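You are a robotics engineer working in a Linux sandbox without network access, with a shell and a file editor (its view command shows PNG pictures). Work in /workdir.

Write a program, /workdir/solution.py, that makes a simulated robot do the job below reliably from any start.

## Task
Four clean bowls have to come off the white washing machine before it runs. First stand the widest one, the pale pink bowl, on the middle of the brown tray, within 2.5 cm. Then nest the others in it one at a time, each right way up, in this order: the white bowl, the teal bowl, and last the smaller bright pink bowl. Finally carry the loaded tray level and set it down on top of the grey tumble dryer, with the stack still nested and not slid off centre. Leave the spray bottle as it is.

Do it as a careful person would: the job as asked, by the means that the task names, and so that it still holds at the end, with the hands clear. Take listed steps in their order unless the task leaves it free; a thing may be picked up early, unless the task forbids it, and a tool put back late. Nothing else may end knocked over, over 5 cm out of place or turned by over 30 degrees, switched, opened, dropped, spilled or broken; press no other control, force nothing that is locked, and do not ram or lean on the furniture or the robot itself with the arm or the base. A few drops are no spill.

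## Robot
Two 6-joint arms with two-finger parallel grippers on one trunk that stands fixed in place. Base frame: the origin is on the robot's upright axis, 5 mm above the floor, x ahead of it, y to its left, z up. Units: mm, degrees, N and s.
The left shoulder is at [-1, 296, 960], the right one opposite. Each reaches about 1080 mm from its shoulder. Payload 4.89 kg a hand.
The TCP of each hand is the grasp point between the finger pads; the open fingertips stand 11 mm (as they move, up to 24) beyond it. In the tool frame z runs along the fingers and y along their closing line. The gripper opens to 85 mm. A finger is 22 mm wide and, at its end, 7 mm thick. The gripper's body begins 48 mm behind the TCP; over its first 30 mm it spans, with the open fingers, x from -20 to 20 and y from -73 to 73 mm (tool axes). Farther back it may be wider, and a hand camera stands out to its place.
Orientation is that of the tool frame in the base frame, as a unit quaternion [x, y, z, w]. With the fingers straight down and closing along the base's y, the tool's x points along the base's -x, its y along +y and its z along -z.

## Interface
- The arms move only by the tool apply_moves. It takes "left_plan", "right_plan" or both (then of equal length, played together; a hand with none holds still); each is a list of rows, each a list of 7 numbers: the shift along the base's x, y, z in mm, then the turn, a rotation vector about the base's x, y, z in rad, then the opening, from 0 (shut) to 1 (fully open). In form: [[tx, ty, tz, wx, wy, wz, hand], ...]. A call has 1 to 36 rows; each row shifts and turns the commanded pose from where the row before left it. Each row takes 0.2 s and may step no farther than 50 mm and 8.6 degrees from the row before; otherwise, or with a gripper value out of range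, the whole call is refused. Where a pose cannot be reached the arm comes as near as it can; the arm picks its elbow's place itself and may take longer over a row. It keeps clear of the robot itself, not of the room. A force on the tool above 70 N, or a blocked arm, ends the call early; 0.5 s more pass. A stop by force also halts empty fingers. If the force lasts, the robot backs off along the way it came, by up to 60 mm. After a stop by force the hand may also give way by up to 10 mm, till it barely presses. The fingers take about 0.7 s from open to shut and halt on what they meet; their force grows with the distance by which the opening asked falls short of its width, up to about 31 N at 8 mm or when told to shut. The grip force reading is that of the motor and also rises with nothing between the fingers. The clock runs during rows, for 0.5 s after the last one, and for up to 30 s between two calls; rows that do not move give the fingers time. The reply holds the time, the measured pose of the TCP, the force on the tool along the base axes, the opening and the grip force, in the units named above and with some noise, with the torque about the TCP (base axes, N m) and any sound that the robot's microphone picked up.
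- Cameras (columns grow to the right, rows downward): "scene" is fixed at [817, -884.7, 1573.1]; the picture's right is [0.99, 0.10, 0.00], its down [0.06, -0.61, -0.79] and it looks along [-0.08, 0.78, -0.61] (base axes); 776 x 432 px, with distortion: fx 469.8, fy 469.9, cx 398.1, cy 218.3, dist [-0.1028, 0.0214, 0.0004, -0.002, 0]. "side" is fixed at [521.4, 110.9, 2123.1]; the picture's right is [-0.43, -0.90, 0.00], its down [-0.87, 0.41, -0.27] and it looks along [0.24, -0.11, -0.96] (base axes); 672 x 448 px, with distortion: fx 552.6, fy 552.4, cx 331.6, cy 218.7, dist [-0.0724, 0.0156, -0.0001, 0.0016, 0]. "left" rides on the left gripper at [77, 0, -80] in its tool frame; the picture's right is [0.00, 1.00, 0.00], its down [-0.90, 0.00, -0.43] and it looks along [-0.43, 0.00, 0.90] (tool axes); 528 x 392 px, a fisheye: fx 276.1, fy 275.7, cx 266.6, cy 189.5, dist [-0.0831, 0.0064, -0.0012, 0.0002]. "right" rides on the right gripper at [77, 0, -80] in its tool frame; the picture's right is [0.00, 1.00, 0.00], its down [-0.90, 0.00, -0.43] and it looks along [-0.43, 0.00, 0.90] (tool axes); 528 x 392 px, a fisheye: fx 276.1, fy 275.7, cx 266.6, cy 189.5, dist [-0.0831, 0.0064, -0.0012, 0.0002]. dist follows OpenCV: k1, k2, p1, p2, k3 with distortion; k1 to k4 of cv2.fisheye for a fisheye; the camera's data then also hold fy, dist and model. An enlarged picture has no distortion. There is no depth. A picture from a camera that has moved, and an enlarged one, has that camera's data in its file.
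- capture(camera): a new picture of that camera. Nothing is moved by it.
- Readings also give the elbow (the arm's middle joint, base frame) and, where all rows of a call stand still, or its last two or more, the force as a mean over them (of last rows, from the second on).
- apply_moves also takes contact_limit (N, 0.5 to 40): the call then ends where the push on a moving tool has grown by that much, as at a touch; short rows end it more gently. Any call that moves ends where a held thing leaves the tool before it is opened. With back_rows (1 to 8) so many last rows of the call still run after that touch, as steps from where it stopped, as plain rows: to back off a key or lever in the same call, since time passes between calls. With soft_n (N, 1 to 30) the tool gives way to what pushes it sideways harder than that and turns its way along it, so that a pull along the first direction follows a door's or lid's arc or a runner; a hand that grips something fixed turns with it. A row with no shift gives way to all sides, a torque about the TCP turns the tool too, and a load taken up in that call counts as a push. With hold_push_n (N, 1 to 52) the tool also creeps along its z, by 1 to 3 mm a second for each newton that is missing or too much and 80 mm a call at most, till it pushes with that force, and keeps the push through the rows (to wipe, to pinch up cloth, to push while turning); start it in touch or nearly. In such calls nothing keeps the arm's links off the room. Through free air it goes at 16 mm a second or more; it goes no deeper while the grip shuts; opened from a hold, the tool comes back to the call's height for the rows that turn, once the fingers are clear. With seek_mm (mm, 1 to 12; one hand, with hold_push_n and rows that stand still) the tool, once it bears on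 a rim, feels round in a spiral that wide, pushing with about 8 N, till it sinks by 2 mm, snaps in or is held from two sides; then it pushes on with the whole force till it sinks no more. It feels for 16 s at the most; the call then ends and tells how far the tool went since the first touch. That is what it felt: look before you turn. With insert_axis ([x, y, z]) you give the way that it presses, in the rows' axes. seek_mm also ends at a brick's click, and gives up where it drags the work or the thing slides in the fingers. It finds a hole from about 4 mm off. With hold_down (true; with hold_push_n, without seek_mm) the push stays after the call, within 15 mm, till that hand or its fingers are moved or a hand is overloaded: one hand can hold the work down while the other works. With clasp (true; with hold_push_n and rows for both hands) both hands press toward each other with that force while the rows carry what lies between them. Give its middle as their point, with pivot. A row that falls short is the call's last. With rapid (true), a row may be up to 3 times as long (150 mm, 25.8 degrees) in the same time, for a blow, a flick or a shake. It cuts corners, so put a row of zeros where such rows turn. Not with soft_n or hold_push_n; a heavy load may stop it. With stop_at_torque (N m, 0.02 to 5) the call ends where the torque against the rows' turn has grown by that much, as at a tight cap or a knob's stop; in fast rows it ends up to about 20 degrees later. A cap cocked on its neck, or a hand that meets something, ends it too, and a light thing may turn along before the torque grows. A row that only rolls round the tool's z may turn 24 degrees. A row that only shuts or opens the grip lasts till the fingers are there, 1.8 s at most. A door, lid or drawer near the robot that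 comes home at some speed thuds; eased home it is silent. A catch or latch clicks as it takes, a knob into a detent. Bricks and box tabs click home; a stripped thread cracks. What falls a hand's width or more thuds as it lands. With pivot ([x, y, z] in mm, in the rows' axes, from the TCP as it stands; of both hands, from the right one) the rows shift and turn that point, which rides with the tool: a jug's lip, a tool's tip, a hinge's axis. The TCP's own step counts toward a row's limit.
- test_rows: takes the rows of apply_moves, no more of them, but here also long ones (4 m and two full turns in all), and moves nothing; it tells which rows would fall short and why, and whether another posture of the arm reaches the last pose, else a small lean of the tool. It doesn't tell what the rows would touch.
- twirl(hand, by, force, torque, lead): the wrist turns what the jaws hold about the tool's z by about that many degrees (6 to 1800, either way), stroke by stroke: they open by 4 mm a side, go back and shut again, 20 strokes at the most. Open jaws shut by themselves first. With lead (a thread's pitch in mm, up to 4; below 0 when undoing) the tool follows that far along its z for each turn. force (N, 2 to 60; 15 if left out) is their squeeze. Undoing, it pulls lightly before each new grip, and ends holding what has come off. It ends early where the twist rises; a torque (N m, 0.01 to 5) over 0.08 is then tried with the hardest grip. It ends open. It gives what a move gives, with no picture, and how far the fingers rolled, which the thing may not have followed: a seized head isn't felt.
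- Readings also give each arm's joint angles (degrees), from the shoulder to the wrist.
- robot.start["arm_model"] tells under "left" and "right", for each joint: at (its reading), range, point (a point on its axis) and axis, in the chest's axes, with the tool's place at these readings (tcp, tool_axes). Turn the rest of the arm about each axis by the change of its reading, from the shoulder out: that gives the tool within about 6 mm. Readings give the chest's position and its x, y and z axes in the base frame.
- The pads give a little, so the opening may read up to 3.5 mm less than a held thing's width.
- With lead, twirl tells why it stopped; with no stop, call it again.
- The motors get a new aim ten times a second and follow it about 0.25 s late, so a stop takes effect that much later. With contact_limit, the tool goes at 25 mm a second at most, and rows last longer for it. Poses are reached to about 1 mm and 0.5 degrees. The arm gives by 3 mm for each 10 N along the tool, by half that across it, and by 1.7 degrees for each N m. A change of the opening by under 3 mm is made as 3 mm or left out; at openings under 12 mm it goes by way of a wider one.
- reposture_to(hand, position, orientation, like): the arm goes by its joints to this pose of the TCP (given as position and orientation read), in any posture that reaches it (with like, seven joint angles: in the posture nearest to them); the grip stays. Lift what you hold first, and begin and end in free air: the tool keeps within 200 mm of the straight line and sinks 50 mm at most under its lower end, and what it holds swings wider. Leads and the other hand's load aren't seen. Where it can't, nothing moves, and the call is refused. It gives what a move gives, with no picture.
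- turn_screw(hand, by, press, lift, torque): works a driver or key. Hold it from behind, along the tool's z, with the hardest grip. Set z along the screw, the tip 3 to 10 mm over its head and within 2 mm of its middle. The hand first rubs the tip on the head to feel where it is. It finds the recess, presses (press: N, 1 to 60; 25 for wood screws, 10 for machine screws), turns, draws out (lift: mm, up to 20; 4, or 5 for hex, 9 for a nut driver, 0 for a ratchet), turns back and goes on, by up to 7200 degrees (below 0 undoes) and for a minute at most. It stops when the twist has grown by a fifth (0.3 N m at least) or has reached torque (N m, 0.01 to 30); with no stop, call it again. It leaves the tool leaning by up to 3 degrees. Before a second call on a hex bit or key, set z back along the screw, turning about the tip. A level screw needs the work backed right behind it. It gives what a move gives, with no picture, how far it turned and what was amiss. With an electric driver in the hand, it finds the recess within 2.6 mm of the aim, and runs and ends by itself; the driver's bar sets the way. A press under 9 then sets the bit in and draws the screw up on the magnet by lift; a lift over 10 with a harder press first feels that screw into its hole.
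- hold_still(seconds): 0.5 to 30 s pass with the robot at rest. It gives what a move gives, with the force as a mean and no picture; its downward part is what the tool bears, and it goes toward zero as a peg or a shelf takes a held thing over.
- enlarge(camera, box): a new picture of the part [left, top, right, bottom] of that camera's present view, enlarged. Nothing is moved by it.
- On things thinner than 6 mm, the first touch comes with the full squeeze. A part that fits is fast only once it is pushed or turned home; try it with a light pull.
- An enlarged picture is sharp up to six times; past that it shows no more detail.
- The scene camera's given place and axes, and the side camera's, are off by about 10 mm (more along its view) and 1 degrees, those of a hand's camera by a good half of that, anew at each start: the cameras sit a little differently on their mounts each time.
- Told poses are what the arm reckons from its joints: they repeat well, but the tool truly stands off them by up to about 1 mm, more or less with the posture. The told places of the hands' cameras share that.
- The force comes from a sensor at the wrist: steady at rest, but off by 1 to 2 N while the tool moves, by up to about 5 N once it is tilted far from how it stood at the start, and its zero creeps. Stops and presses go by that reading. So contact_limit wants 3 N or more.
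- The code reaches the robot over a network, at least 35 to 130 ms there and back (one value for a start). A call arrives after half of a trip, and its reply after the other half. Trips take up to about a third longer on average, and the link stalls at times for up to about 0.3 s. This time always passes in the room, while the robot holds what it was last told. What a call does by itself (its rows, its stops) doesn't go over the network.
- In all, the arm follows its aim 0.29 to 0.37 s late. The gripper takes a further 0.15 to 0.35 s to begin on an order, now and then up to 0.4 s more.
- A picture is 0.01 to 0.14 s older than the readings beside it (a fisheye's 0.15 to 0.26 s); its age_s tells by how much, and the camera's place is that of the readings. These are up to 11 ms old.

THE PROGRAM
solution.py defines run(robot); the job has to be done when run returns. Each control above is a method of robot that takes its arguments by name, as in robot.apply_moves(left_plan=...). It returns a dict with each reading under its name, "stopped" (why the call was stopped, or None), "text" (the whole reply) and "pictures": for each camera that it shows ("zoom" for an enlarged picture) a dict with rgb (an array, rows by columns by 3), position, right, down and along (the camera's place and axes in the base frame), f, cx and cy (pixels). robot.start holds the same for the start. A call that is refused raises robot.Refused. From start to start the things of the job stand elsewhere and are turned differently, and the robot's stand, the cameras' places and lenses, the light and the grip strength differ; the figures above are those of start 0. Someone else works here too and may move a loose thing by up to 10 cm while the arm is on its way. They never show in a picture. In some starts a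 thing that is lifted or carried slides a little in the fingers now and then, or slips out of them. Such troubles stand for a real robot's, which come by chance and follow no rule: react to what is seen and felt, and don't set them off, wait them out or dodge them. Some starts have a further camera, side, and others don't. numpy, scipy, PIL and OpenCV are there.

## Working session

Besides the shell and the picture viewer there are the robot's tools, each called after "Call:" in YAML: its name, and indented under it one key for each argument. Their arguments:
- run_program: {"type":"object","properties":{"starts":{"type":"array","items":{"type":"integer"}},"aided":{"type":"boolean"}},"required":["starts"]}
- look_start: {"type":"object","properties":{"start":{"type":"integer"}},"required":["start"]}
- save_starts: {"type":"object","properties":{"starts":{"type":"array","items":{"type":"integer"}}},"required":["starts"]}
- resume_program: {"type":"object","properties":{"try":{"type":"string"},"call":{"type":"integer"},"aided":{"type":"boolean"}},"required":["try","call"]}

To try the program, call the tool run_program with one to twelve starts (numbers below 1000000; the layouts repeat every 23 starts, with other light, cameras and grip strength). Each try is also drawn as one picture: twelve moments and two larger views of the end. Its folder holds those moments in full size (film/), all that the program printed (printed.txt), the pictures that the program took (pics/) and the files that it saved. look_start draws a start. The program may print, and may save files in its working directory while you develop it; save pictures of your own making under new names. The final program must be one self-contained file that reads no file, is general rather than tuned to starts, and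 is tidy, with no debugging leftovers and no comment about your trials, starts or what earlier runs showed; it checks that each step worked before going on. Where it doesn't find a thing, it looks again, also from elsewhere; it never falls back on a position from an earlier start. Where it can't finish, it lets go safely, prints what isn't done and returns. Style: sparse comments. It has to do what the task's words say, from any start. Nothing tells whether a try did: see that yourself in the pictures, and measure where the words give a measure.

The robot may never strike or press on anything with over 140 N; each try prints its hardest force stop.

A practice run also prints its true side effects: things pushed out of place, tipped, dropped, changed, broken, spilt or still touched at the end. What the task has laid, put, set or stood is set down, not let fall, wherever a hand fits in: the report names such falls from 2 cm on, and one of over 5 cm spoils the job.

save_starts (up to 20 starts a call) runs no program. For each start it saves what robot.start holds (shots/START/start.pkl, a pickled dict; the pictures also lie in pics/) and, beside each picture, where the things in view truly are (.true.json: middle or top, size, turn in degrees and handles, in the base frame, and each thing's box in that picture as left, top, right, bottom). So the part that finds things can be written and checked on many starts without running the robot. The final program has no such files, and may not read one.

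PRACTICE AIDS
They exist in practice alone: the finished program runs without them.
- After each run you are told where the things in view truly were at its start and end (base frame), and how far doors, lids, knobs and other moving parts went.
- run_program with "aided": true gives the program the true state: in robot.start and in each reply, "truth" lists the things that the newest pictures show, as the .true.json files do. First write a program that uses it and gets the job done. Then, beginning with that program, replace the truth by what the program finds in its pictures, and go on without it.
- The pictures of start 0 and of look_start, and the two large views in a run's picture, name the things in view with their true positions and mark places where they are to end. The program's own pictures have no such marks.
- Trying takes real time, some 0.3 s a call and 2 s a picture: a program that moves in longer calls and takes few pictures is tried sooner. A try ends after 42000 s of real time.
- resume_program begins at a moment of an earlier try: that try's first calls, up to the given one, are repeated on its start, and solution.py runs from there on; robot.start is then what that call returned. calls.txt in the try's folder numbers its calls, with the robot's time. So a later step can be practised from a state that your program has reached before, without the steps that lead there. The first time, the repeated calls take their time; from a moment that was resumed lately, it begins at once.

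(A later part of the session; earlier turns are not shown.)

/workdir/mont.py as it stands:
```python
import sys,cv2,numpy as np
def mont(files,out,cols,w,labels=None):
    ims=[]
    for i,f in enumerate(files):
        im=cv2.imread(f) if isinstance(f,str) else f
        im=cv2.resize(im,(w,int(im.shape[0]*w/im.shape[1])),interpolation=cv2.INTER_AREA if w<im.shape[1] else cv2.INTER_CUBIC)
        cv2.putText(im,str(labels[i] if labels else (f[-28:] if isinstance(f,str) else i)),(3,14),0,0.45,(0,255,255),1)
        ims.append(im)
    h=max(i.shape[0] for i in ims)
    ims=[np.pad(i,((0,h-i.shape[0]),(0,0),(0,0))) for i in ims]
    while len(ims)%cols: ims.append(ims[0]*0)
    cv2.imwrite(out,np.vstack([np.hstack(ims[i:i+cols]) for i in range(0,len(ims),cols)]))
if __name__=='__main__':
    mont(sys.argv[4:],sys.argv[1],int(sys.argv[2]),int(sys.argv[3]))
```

```bash
cd /workdir && cat > tmp/groups.py <<'EOF'
"""montage of capture groups: RUN cols w start:idx,idx[:hand] ..."""
import sys,glob,re; sys.path.insert(0,'.')
from mont import mont
run,cols,w=sys.argv[1],int(sys.argv[2]),int(sys.argv[3]); files=[];lab=[]
for a in sys.argv[4:]:
    s,idx,*hand=a.split(':'); d=f'runs/{run}_start{s}'
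    pics=[f for f in sorted(glob.glob(d+'/pics/*.png')) if re.search('left|right',f) and '/000_' not in f]
    seq=''.join({'apply_moves':'-','capture':'C'}.get(l.split()[3],'') for l in open(d+'/calls.txt')); groups=[]
    for g in filter(None,seq.split('-')): groups.append(pics[:len(g)]); pics=pics[len(g):]
    for i in map(int,idx.split(',')):
        for f in groups[i]:
            if not hand or hand[0] in f[-10:]: files.append(f); lab.append(f'{s} g{i} {f.split("/")[-1][:-4]}')
mont(files,'tmp/v.png',cols,w,lab)
EOF
python tmp/groups.py 026 6 290 1024:2,3,5,6 1025:14,15,16,17 1026:14,15,16 1029:19,20,21 1031:2,3 1032:5,6
```

```text
(no output)
```

View /workdir/tmp/v.png

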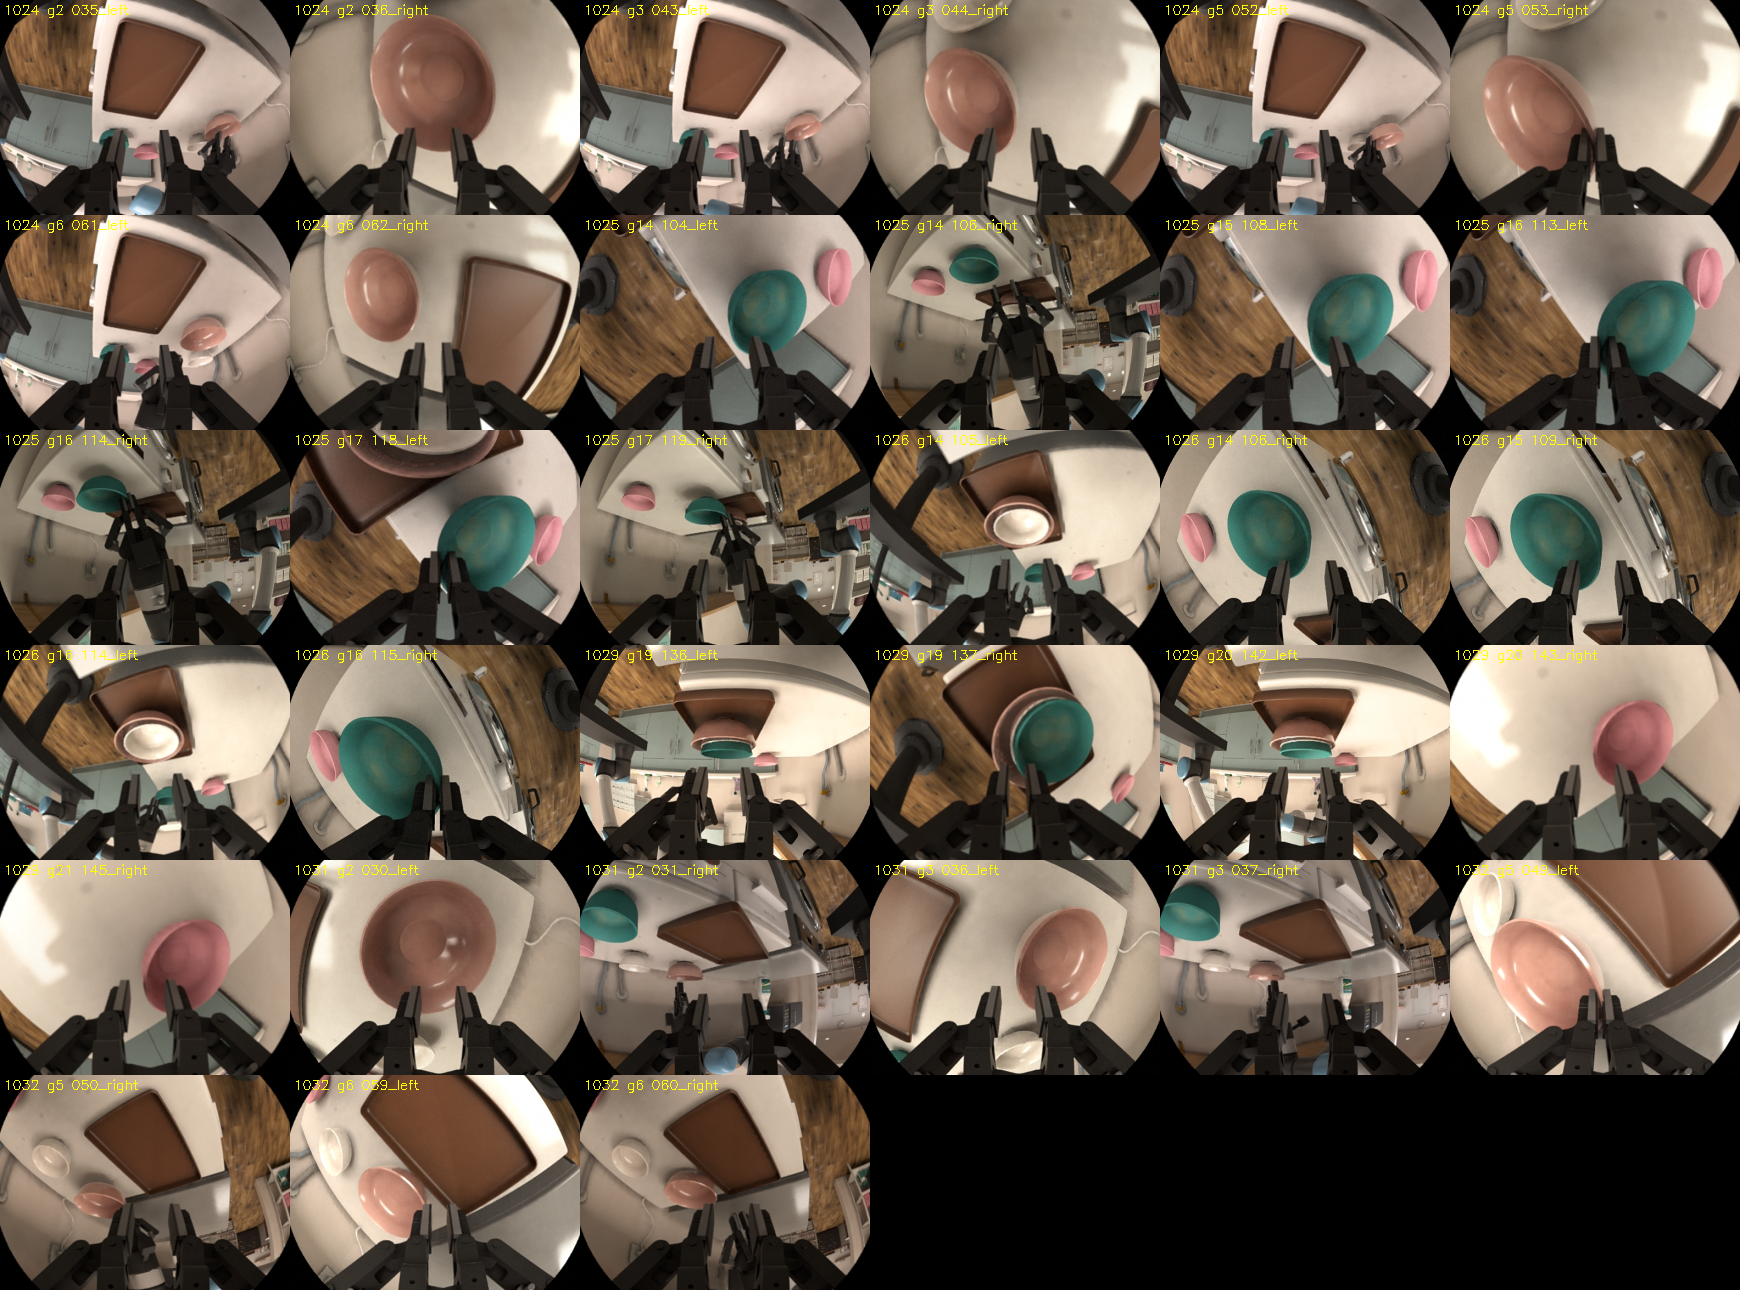

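```bash
cd /workdir && cmp solution.py old/final_b.py && echo same && python tmp/groups.py 026 6 290 1026:17,18 1029:22,23,24 1025:18,19,20 1040:22,23,24; ls runs | tail -14
```

```text
same
024_start1022
024_start1023
026_start1024
026_start1025
026_start1026
026_start1027
026_start1028
026_start1029
026_start1030
026_start1031
026_start1032
026_start1033
026_start1034
026_start1040
```

View /workdir/tmp/v.png

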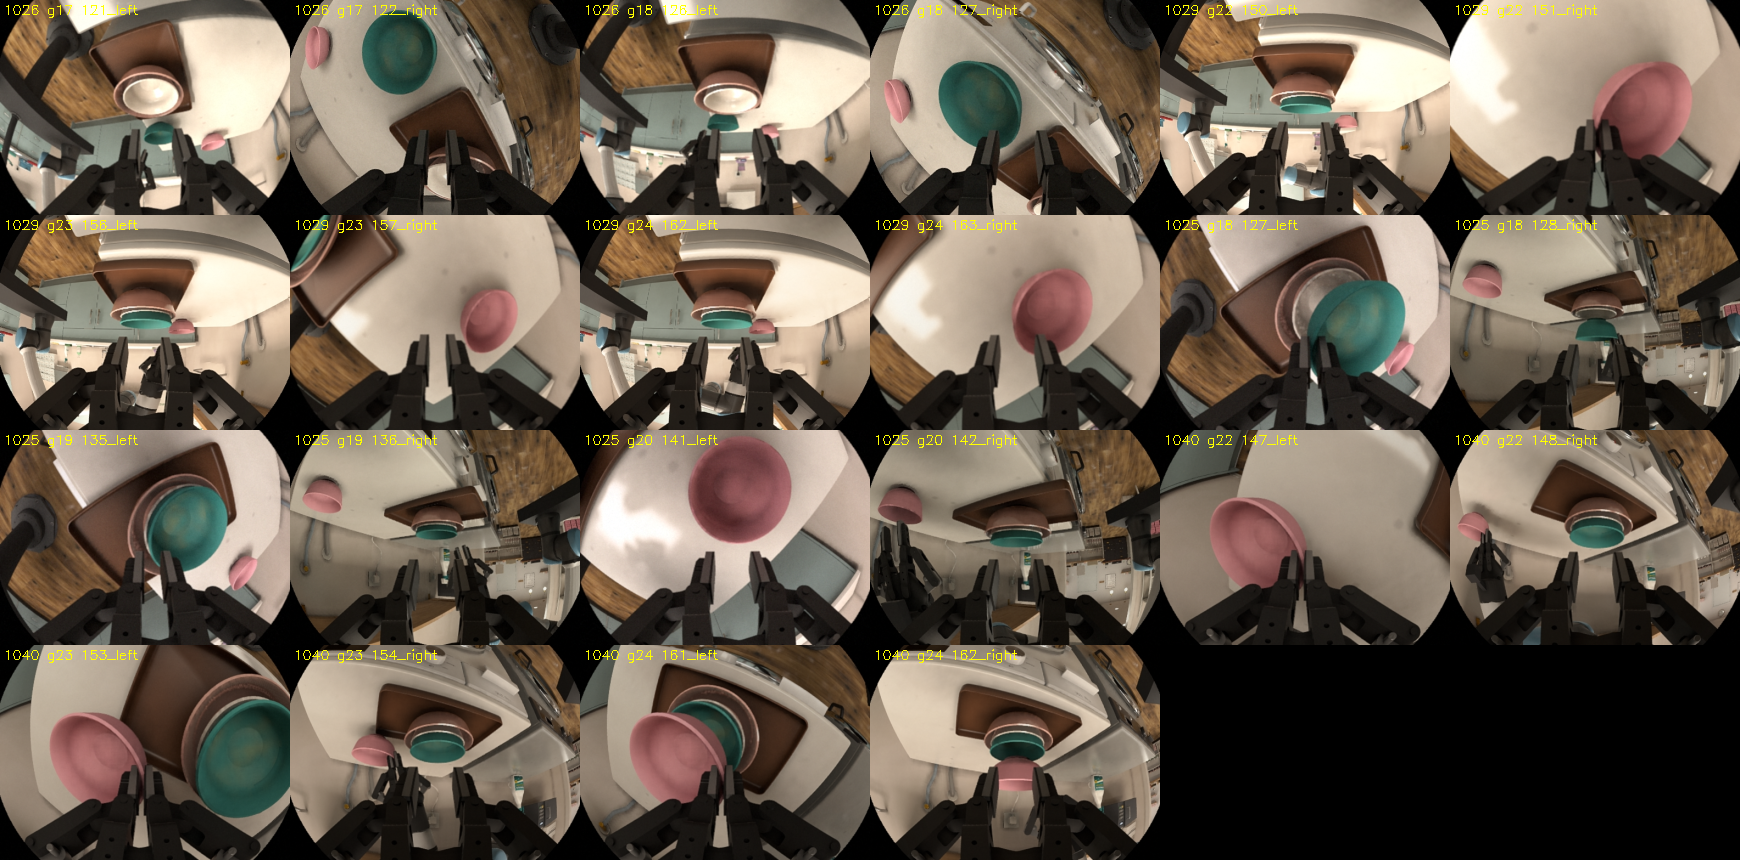

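```bash
cd /workdir && cat tmp/groups.py; ls runs/026_start1026; sed -n 1,200p runs/026_start1026/calls.txt | cut -c1-170
```

```text
"""montage of capture groups: RUN cols w start:idx,idx[:hand] ..."""
import sys,glob,re; sys.path.insert(0,'.')
from mont import mont
run,cols,w=sys.argv[1],int(sys.argv[2]),int(sys.argv[3]); files=[];lab=[]
for a in sys.argv[4:]:
    s,idx,*hand=a.split(':'); d=f'runs/{run}_start{s}'
    pics=[f for f in sorted(glob.glob(d+'/pics/*.png')) if re.search('left|right',f) and '/000_' not in f]
    seq=''.join({'apply_moves':'-','capture':'C'}.get(l.split()[3],'') for l in open(d+'/calls.txt')); groups=[]
    for g in filter(None,seq.split('-')): groups.append(pics[:len(g)]); pics=pics[len(g):]
    for i in map(int,idx.split(',')):
        for f in groups[i]:
            if not hand or hand[0] in f[-10:]: files.append(f); lab.append(f'{s} g{i} {f.split("/")[-1][:-4]}')
mont(files,'tmp/v.png',cols,w,lab)
calls.txt
film
film.png
pics
printed.txt
solution.py
1 0.7 s enlarge
2 0.7 s enlarge
3 2.1 s enlarge
4 2.2 s enlarge
5 11.3 s apply_moves
6 14.1 s apply_moves
7 14.2 s capture
8 14.3 s capture
9 17.3 s apply_moves
10 17.4 s capture
11 17.5 s capture
12 24.6 s enlarge
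13 25.1 s enlarge
14 29.9 s enlarge
15 30.4 s enlarge
16 35.0 s enlarge
17 35.5 s enlarge
18 40.0 s enlarge
19 40.5 s enlarge
20 44.7 s apply_moves
21 47.8 s apply_moves
22 47.9 s capture
23 48.0 s capture
24 50.2 s apply_moves
25 50.3 s capture
26 53.6 s apply_moves
27 56.0 s apply_moves
28 58.3 s apply_moves
29 58.4 s capture
30 58.5 s capture
31 59.0 s enlarge
32 61.7 s apply_moves
33 64.2 s apply_moves
34 64.3 s capture
35 64.4 s capture
36 64.9 s enlarge
37 67.4 s apply_moves
38 68.9 s apply_moves
39 71.6 s apply_moves
40 71.7 s capture
41 71.8 s capture
42 72.3 s enlarge
43 74.7 s apply_moves
44 77.2 s apply_moves
45 80.3 s apply_moves
46 82.2 s apply_moves
47 84.7 s apply_moves
48 84.8 s capture
49 84.9 s capture
50 85.6 s enlarge
51 88.6 s apply_moves
52 91.9 s apply_moves
53 93.6 s apply_moves
54 93.7 s capture
55 93.8 s capture
56 96.1 s apply_moves
57 96.2 s capture
58 99.3 s apply_moves
59 101.7 s apply_moves
60 104.0 s apply_moves
61 104.1 s capture
62 104.2 s capture
63 106.7 s apply_moves
64 110.4 s apply_moves
65 110.4 s capture
66 110.6 s capture
67 110.7 s enlarge
68 113.5 s apply_moves
69 115.1 s apply_moves
70 116.8 s apply_moves
71 119.5 s apply_moves
72 119.6 s capture
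73 119.7 s capture
74 119.8 s enlarge
75 122.5 s apply_moves
76 126.8 s apply_moves
77 129.7 s apply_moves
78 131.6 s apply_moves
79 134.1 s apply_moves
80 134.2 s capture
81 134.3 s capture
82 134.6 s enlarge
83 137.8 s apply_moves
84 140.8 s apply_moves
85 140.8 s capture
86 141.0 s capture
87 143.2 s apply_moves
88 143.3 s capture
89 146.3 s apply_moves
90 148.8 s apply_moves
91 151.1 s apply_moves
92 151.2 s capture
93 151.3 s capture
94 153.7 s apply_moves
95 155.8 s apply_moves
96 158.2 s apply_moves
97 160.7 s apply_moves
98 160.8 s capture
99 160.9 s capture
100 162.8 s enlarge
101 165.8 s apply_moves
102 167.5 s apply_moves
103 167.6 s capture
104 167.7 s capture
105 170.0 s apply_moves
106 170.1 s capture
107 173.2 s apply_moves
108 175.5 s apply_moves
109 177.9 s apply_moves
110 177.9 s capture
111 178.0 s capture
112 178.2 s enlarge
113 180.8 s apply_moves
114 182.8 s apply_moves
115 182.8 s capture
116 183.0 s capture
117 183.1 s enlarge
118 185.7 s apply_moves
119 187.3 s apply_moves
120 189.0 s apply_moves
121 191.7 s apply_moves
122 191.8 s capture
123 191.9 s capture
124 194.1 s apply_moves
125 197.6 s apply_moves
126 200.9 s apply_moves
127 203.0 s apply_moves
128 205.5 s apply_moves
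129 205.6 s capture
130 205.7 s capture
131 206.0 s enlarge
132 208.7 s apply_moves
133 212.2 s apply_moves
134 214.1 s apply_moves
135 214.2 s capture
136 214.3 s capture
137 216.6 s apply_moves
138 216.6 s capture
139 219.8 s apply_moves
140 221.9 s apply_moves
141 224.2 s apply_moves
142 224.3 s capture
143 224.4 s capture
144 226.9 s apply_moves
145 230.6 s apply_moves
146 230.7 s capture
147 230.8 s capture
148 233.1 s apply_moves
149 234.6 s apply_moves
150 236.5 s apply_moves
151 239.2 s apply_moves
152 239.3 s capture
153 239.4 s capture
154 241.5 s apply_moves
155 245.1 s apply_moves
156 248.4 s apply_moves
157 250.3 s apply_moves
158 252.8 s apply_moves
159 252.9 s capture
160 253.0 s capture
161 256.7 s apply_moves
162 260.8 s apply_moves
163 263.7 s apply_moves
164 265.2 s apply_moves
165 265.3 s capture
166 265.4 s capture
167 267.6 s apply_moves
168 271.5 s apply_moves
169 273.8 s apply_moves
170 276.6 s apply_moves
171 282.3 s apply_moves
172 285.5 s apply_moves
173 286.9 s apply_moves
174 288.5 s apply_moves
175 290.6 s apply_moves
176 293.2 s apply_moves
177 295.9 s apply_moves
178 298.8 s apply_moves
179 298.8 s capture
180 298.9 s capture
181 299.2 s capture
182 299.3 s capture
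183 299.6 s enlarge
184 300.0 s enlarge
```

```bash
cd /workdir && python tmp/groups.py 026 4 420 1026:15,16,17 1025:16,17,18:left; tail -45 runs/026_start1040/calls.txt | tr '\n' ';'; for s in 1024 1025 1026 1027 1028 1029 1030 1031 1032 1033 1034 1040; do cmp runs/026_start$s/solution.py solution.py; wc -c < runs/026_start$s/printed.txt; done; grep -n "open(\|imwrite\|pickle\|truth" solution.py; grep -c "#" solution.py
```

```text
139 229.0 s capture;140 229.1 s capture;141 229.8 s enlarge;142 234.8 s apply_moves;143 237.8 s apply_moves;144 242.2 s apply_moves;145 245.7 s apply_moves;146 245.8 s capture;147 245.9 s capture;148 248.8 s apply_moves;149 252.7 s apply_moves;150 255.0 s apply_moves;151 257.8 s apply_moves;152 263.5 s apply_moves;153 267.4 s apply_moves;154 269.5 s apply_moves;155 272.1 s apply_moves;156 274.8 s apply_moves;157 277.6 s apply_moves;158 277.7 s capture;159 277.9 s capture;160 278.2 s capture;161 278.4 s capture;162 278.7 s enlarge;163 279.2 s enlarge;164 282.1 s apply_moves;165 286.2 s apply_moves;166 288.3 s apply_moves;167 288.4 s capture;168 288.6 s capture;169 290.7 s apply_moves;170 294.6 s apply_moves;171 297.0 s apply_moves;172 299.5 s apply_moves;173 301.4 s apply_moves;174 303.9 s apply_moves;175 306.1 s apply_moves;176 307.8 s apply_moves;177 310.7 s apply_moves;178 310.8 s capture;179 310.9 s capture;180 311.4 s capture;181 311.5 s capture;182 311.9 s enlarge;183 312.3 s enlarge;0
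0
0
0
0
0
0
0
0
0
0
0
31
```

View /workdir/runs/026_start1040/film.png

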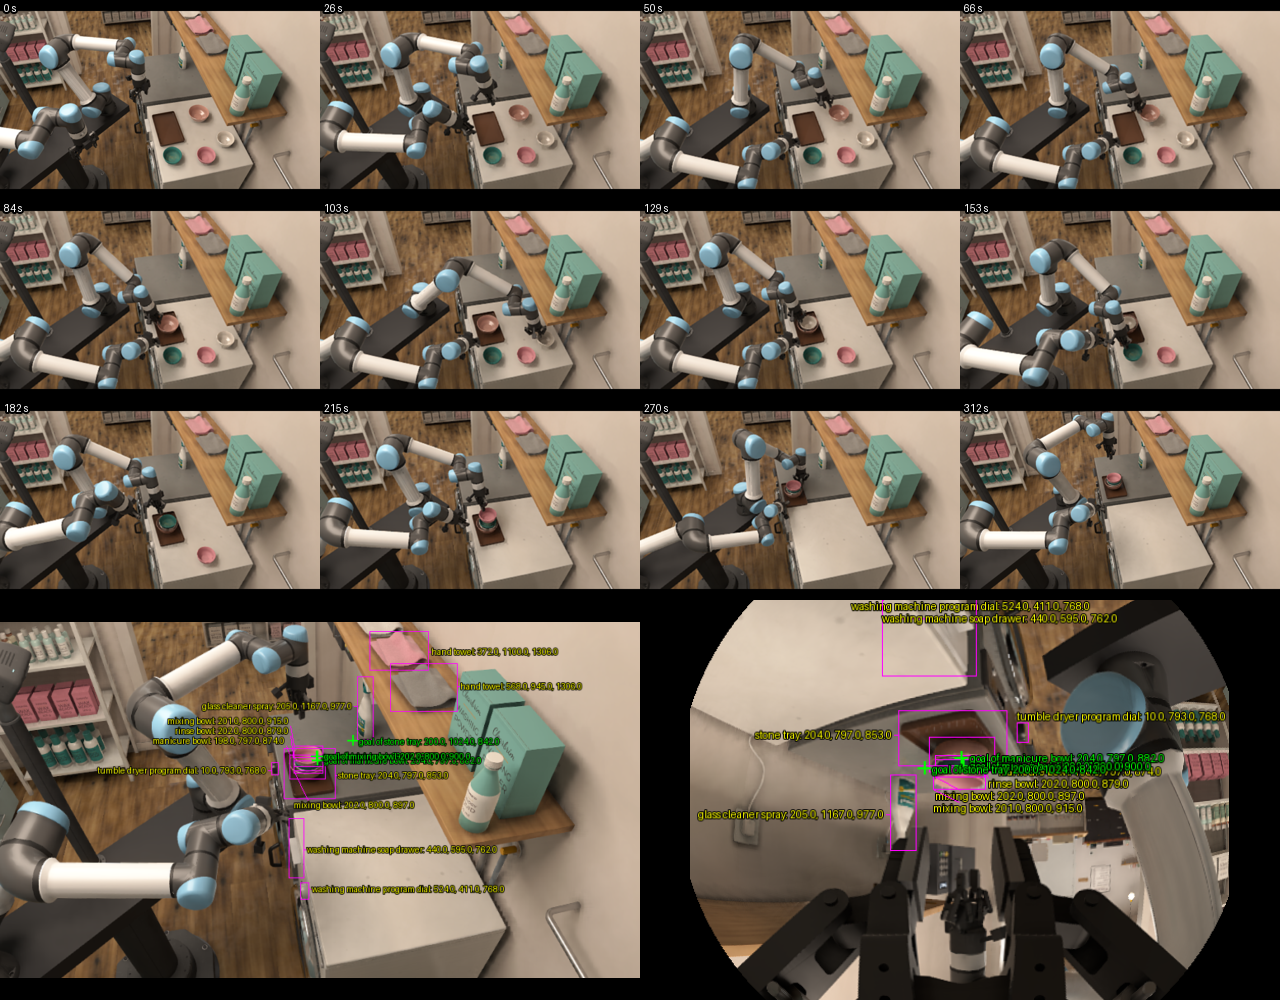

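View /workdir/tmp/v.png

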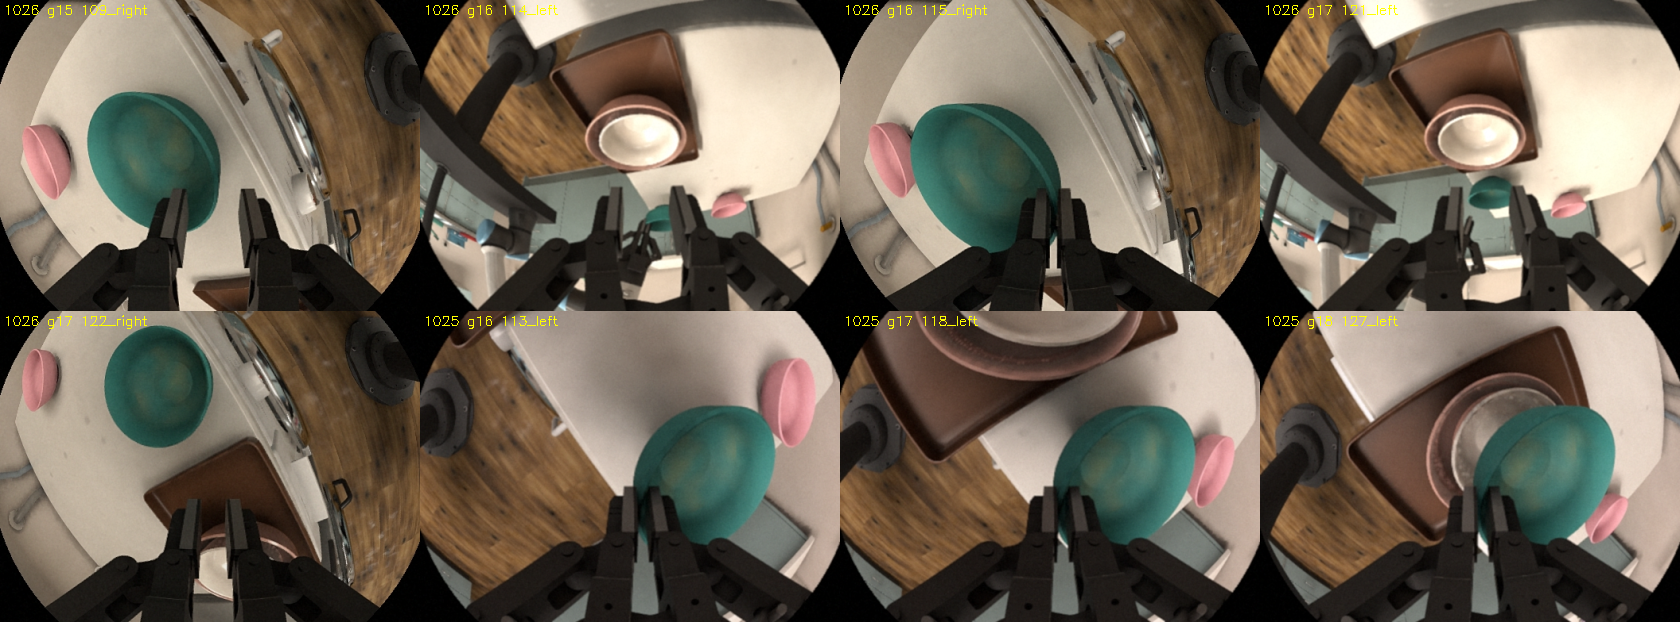

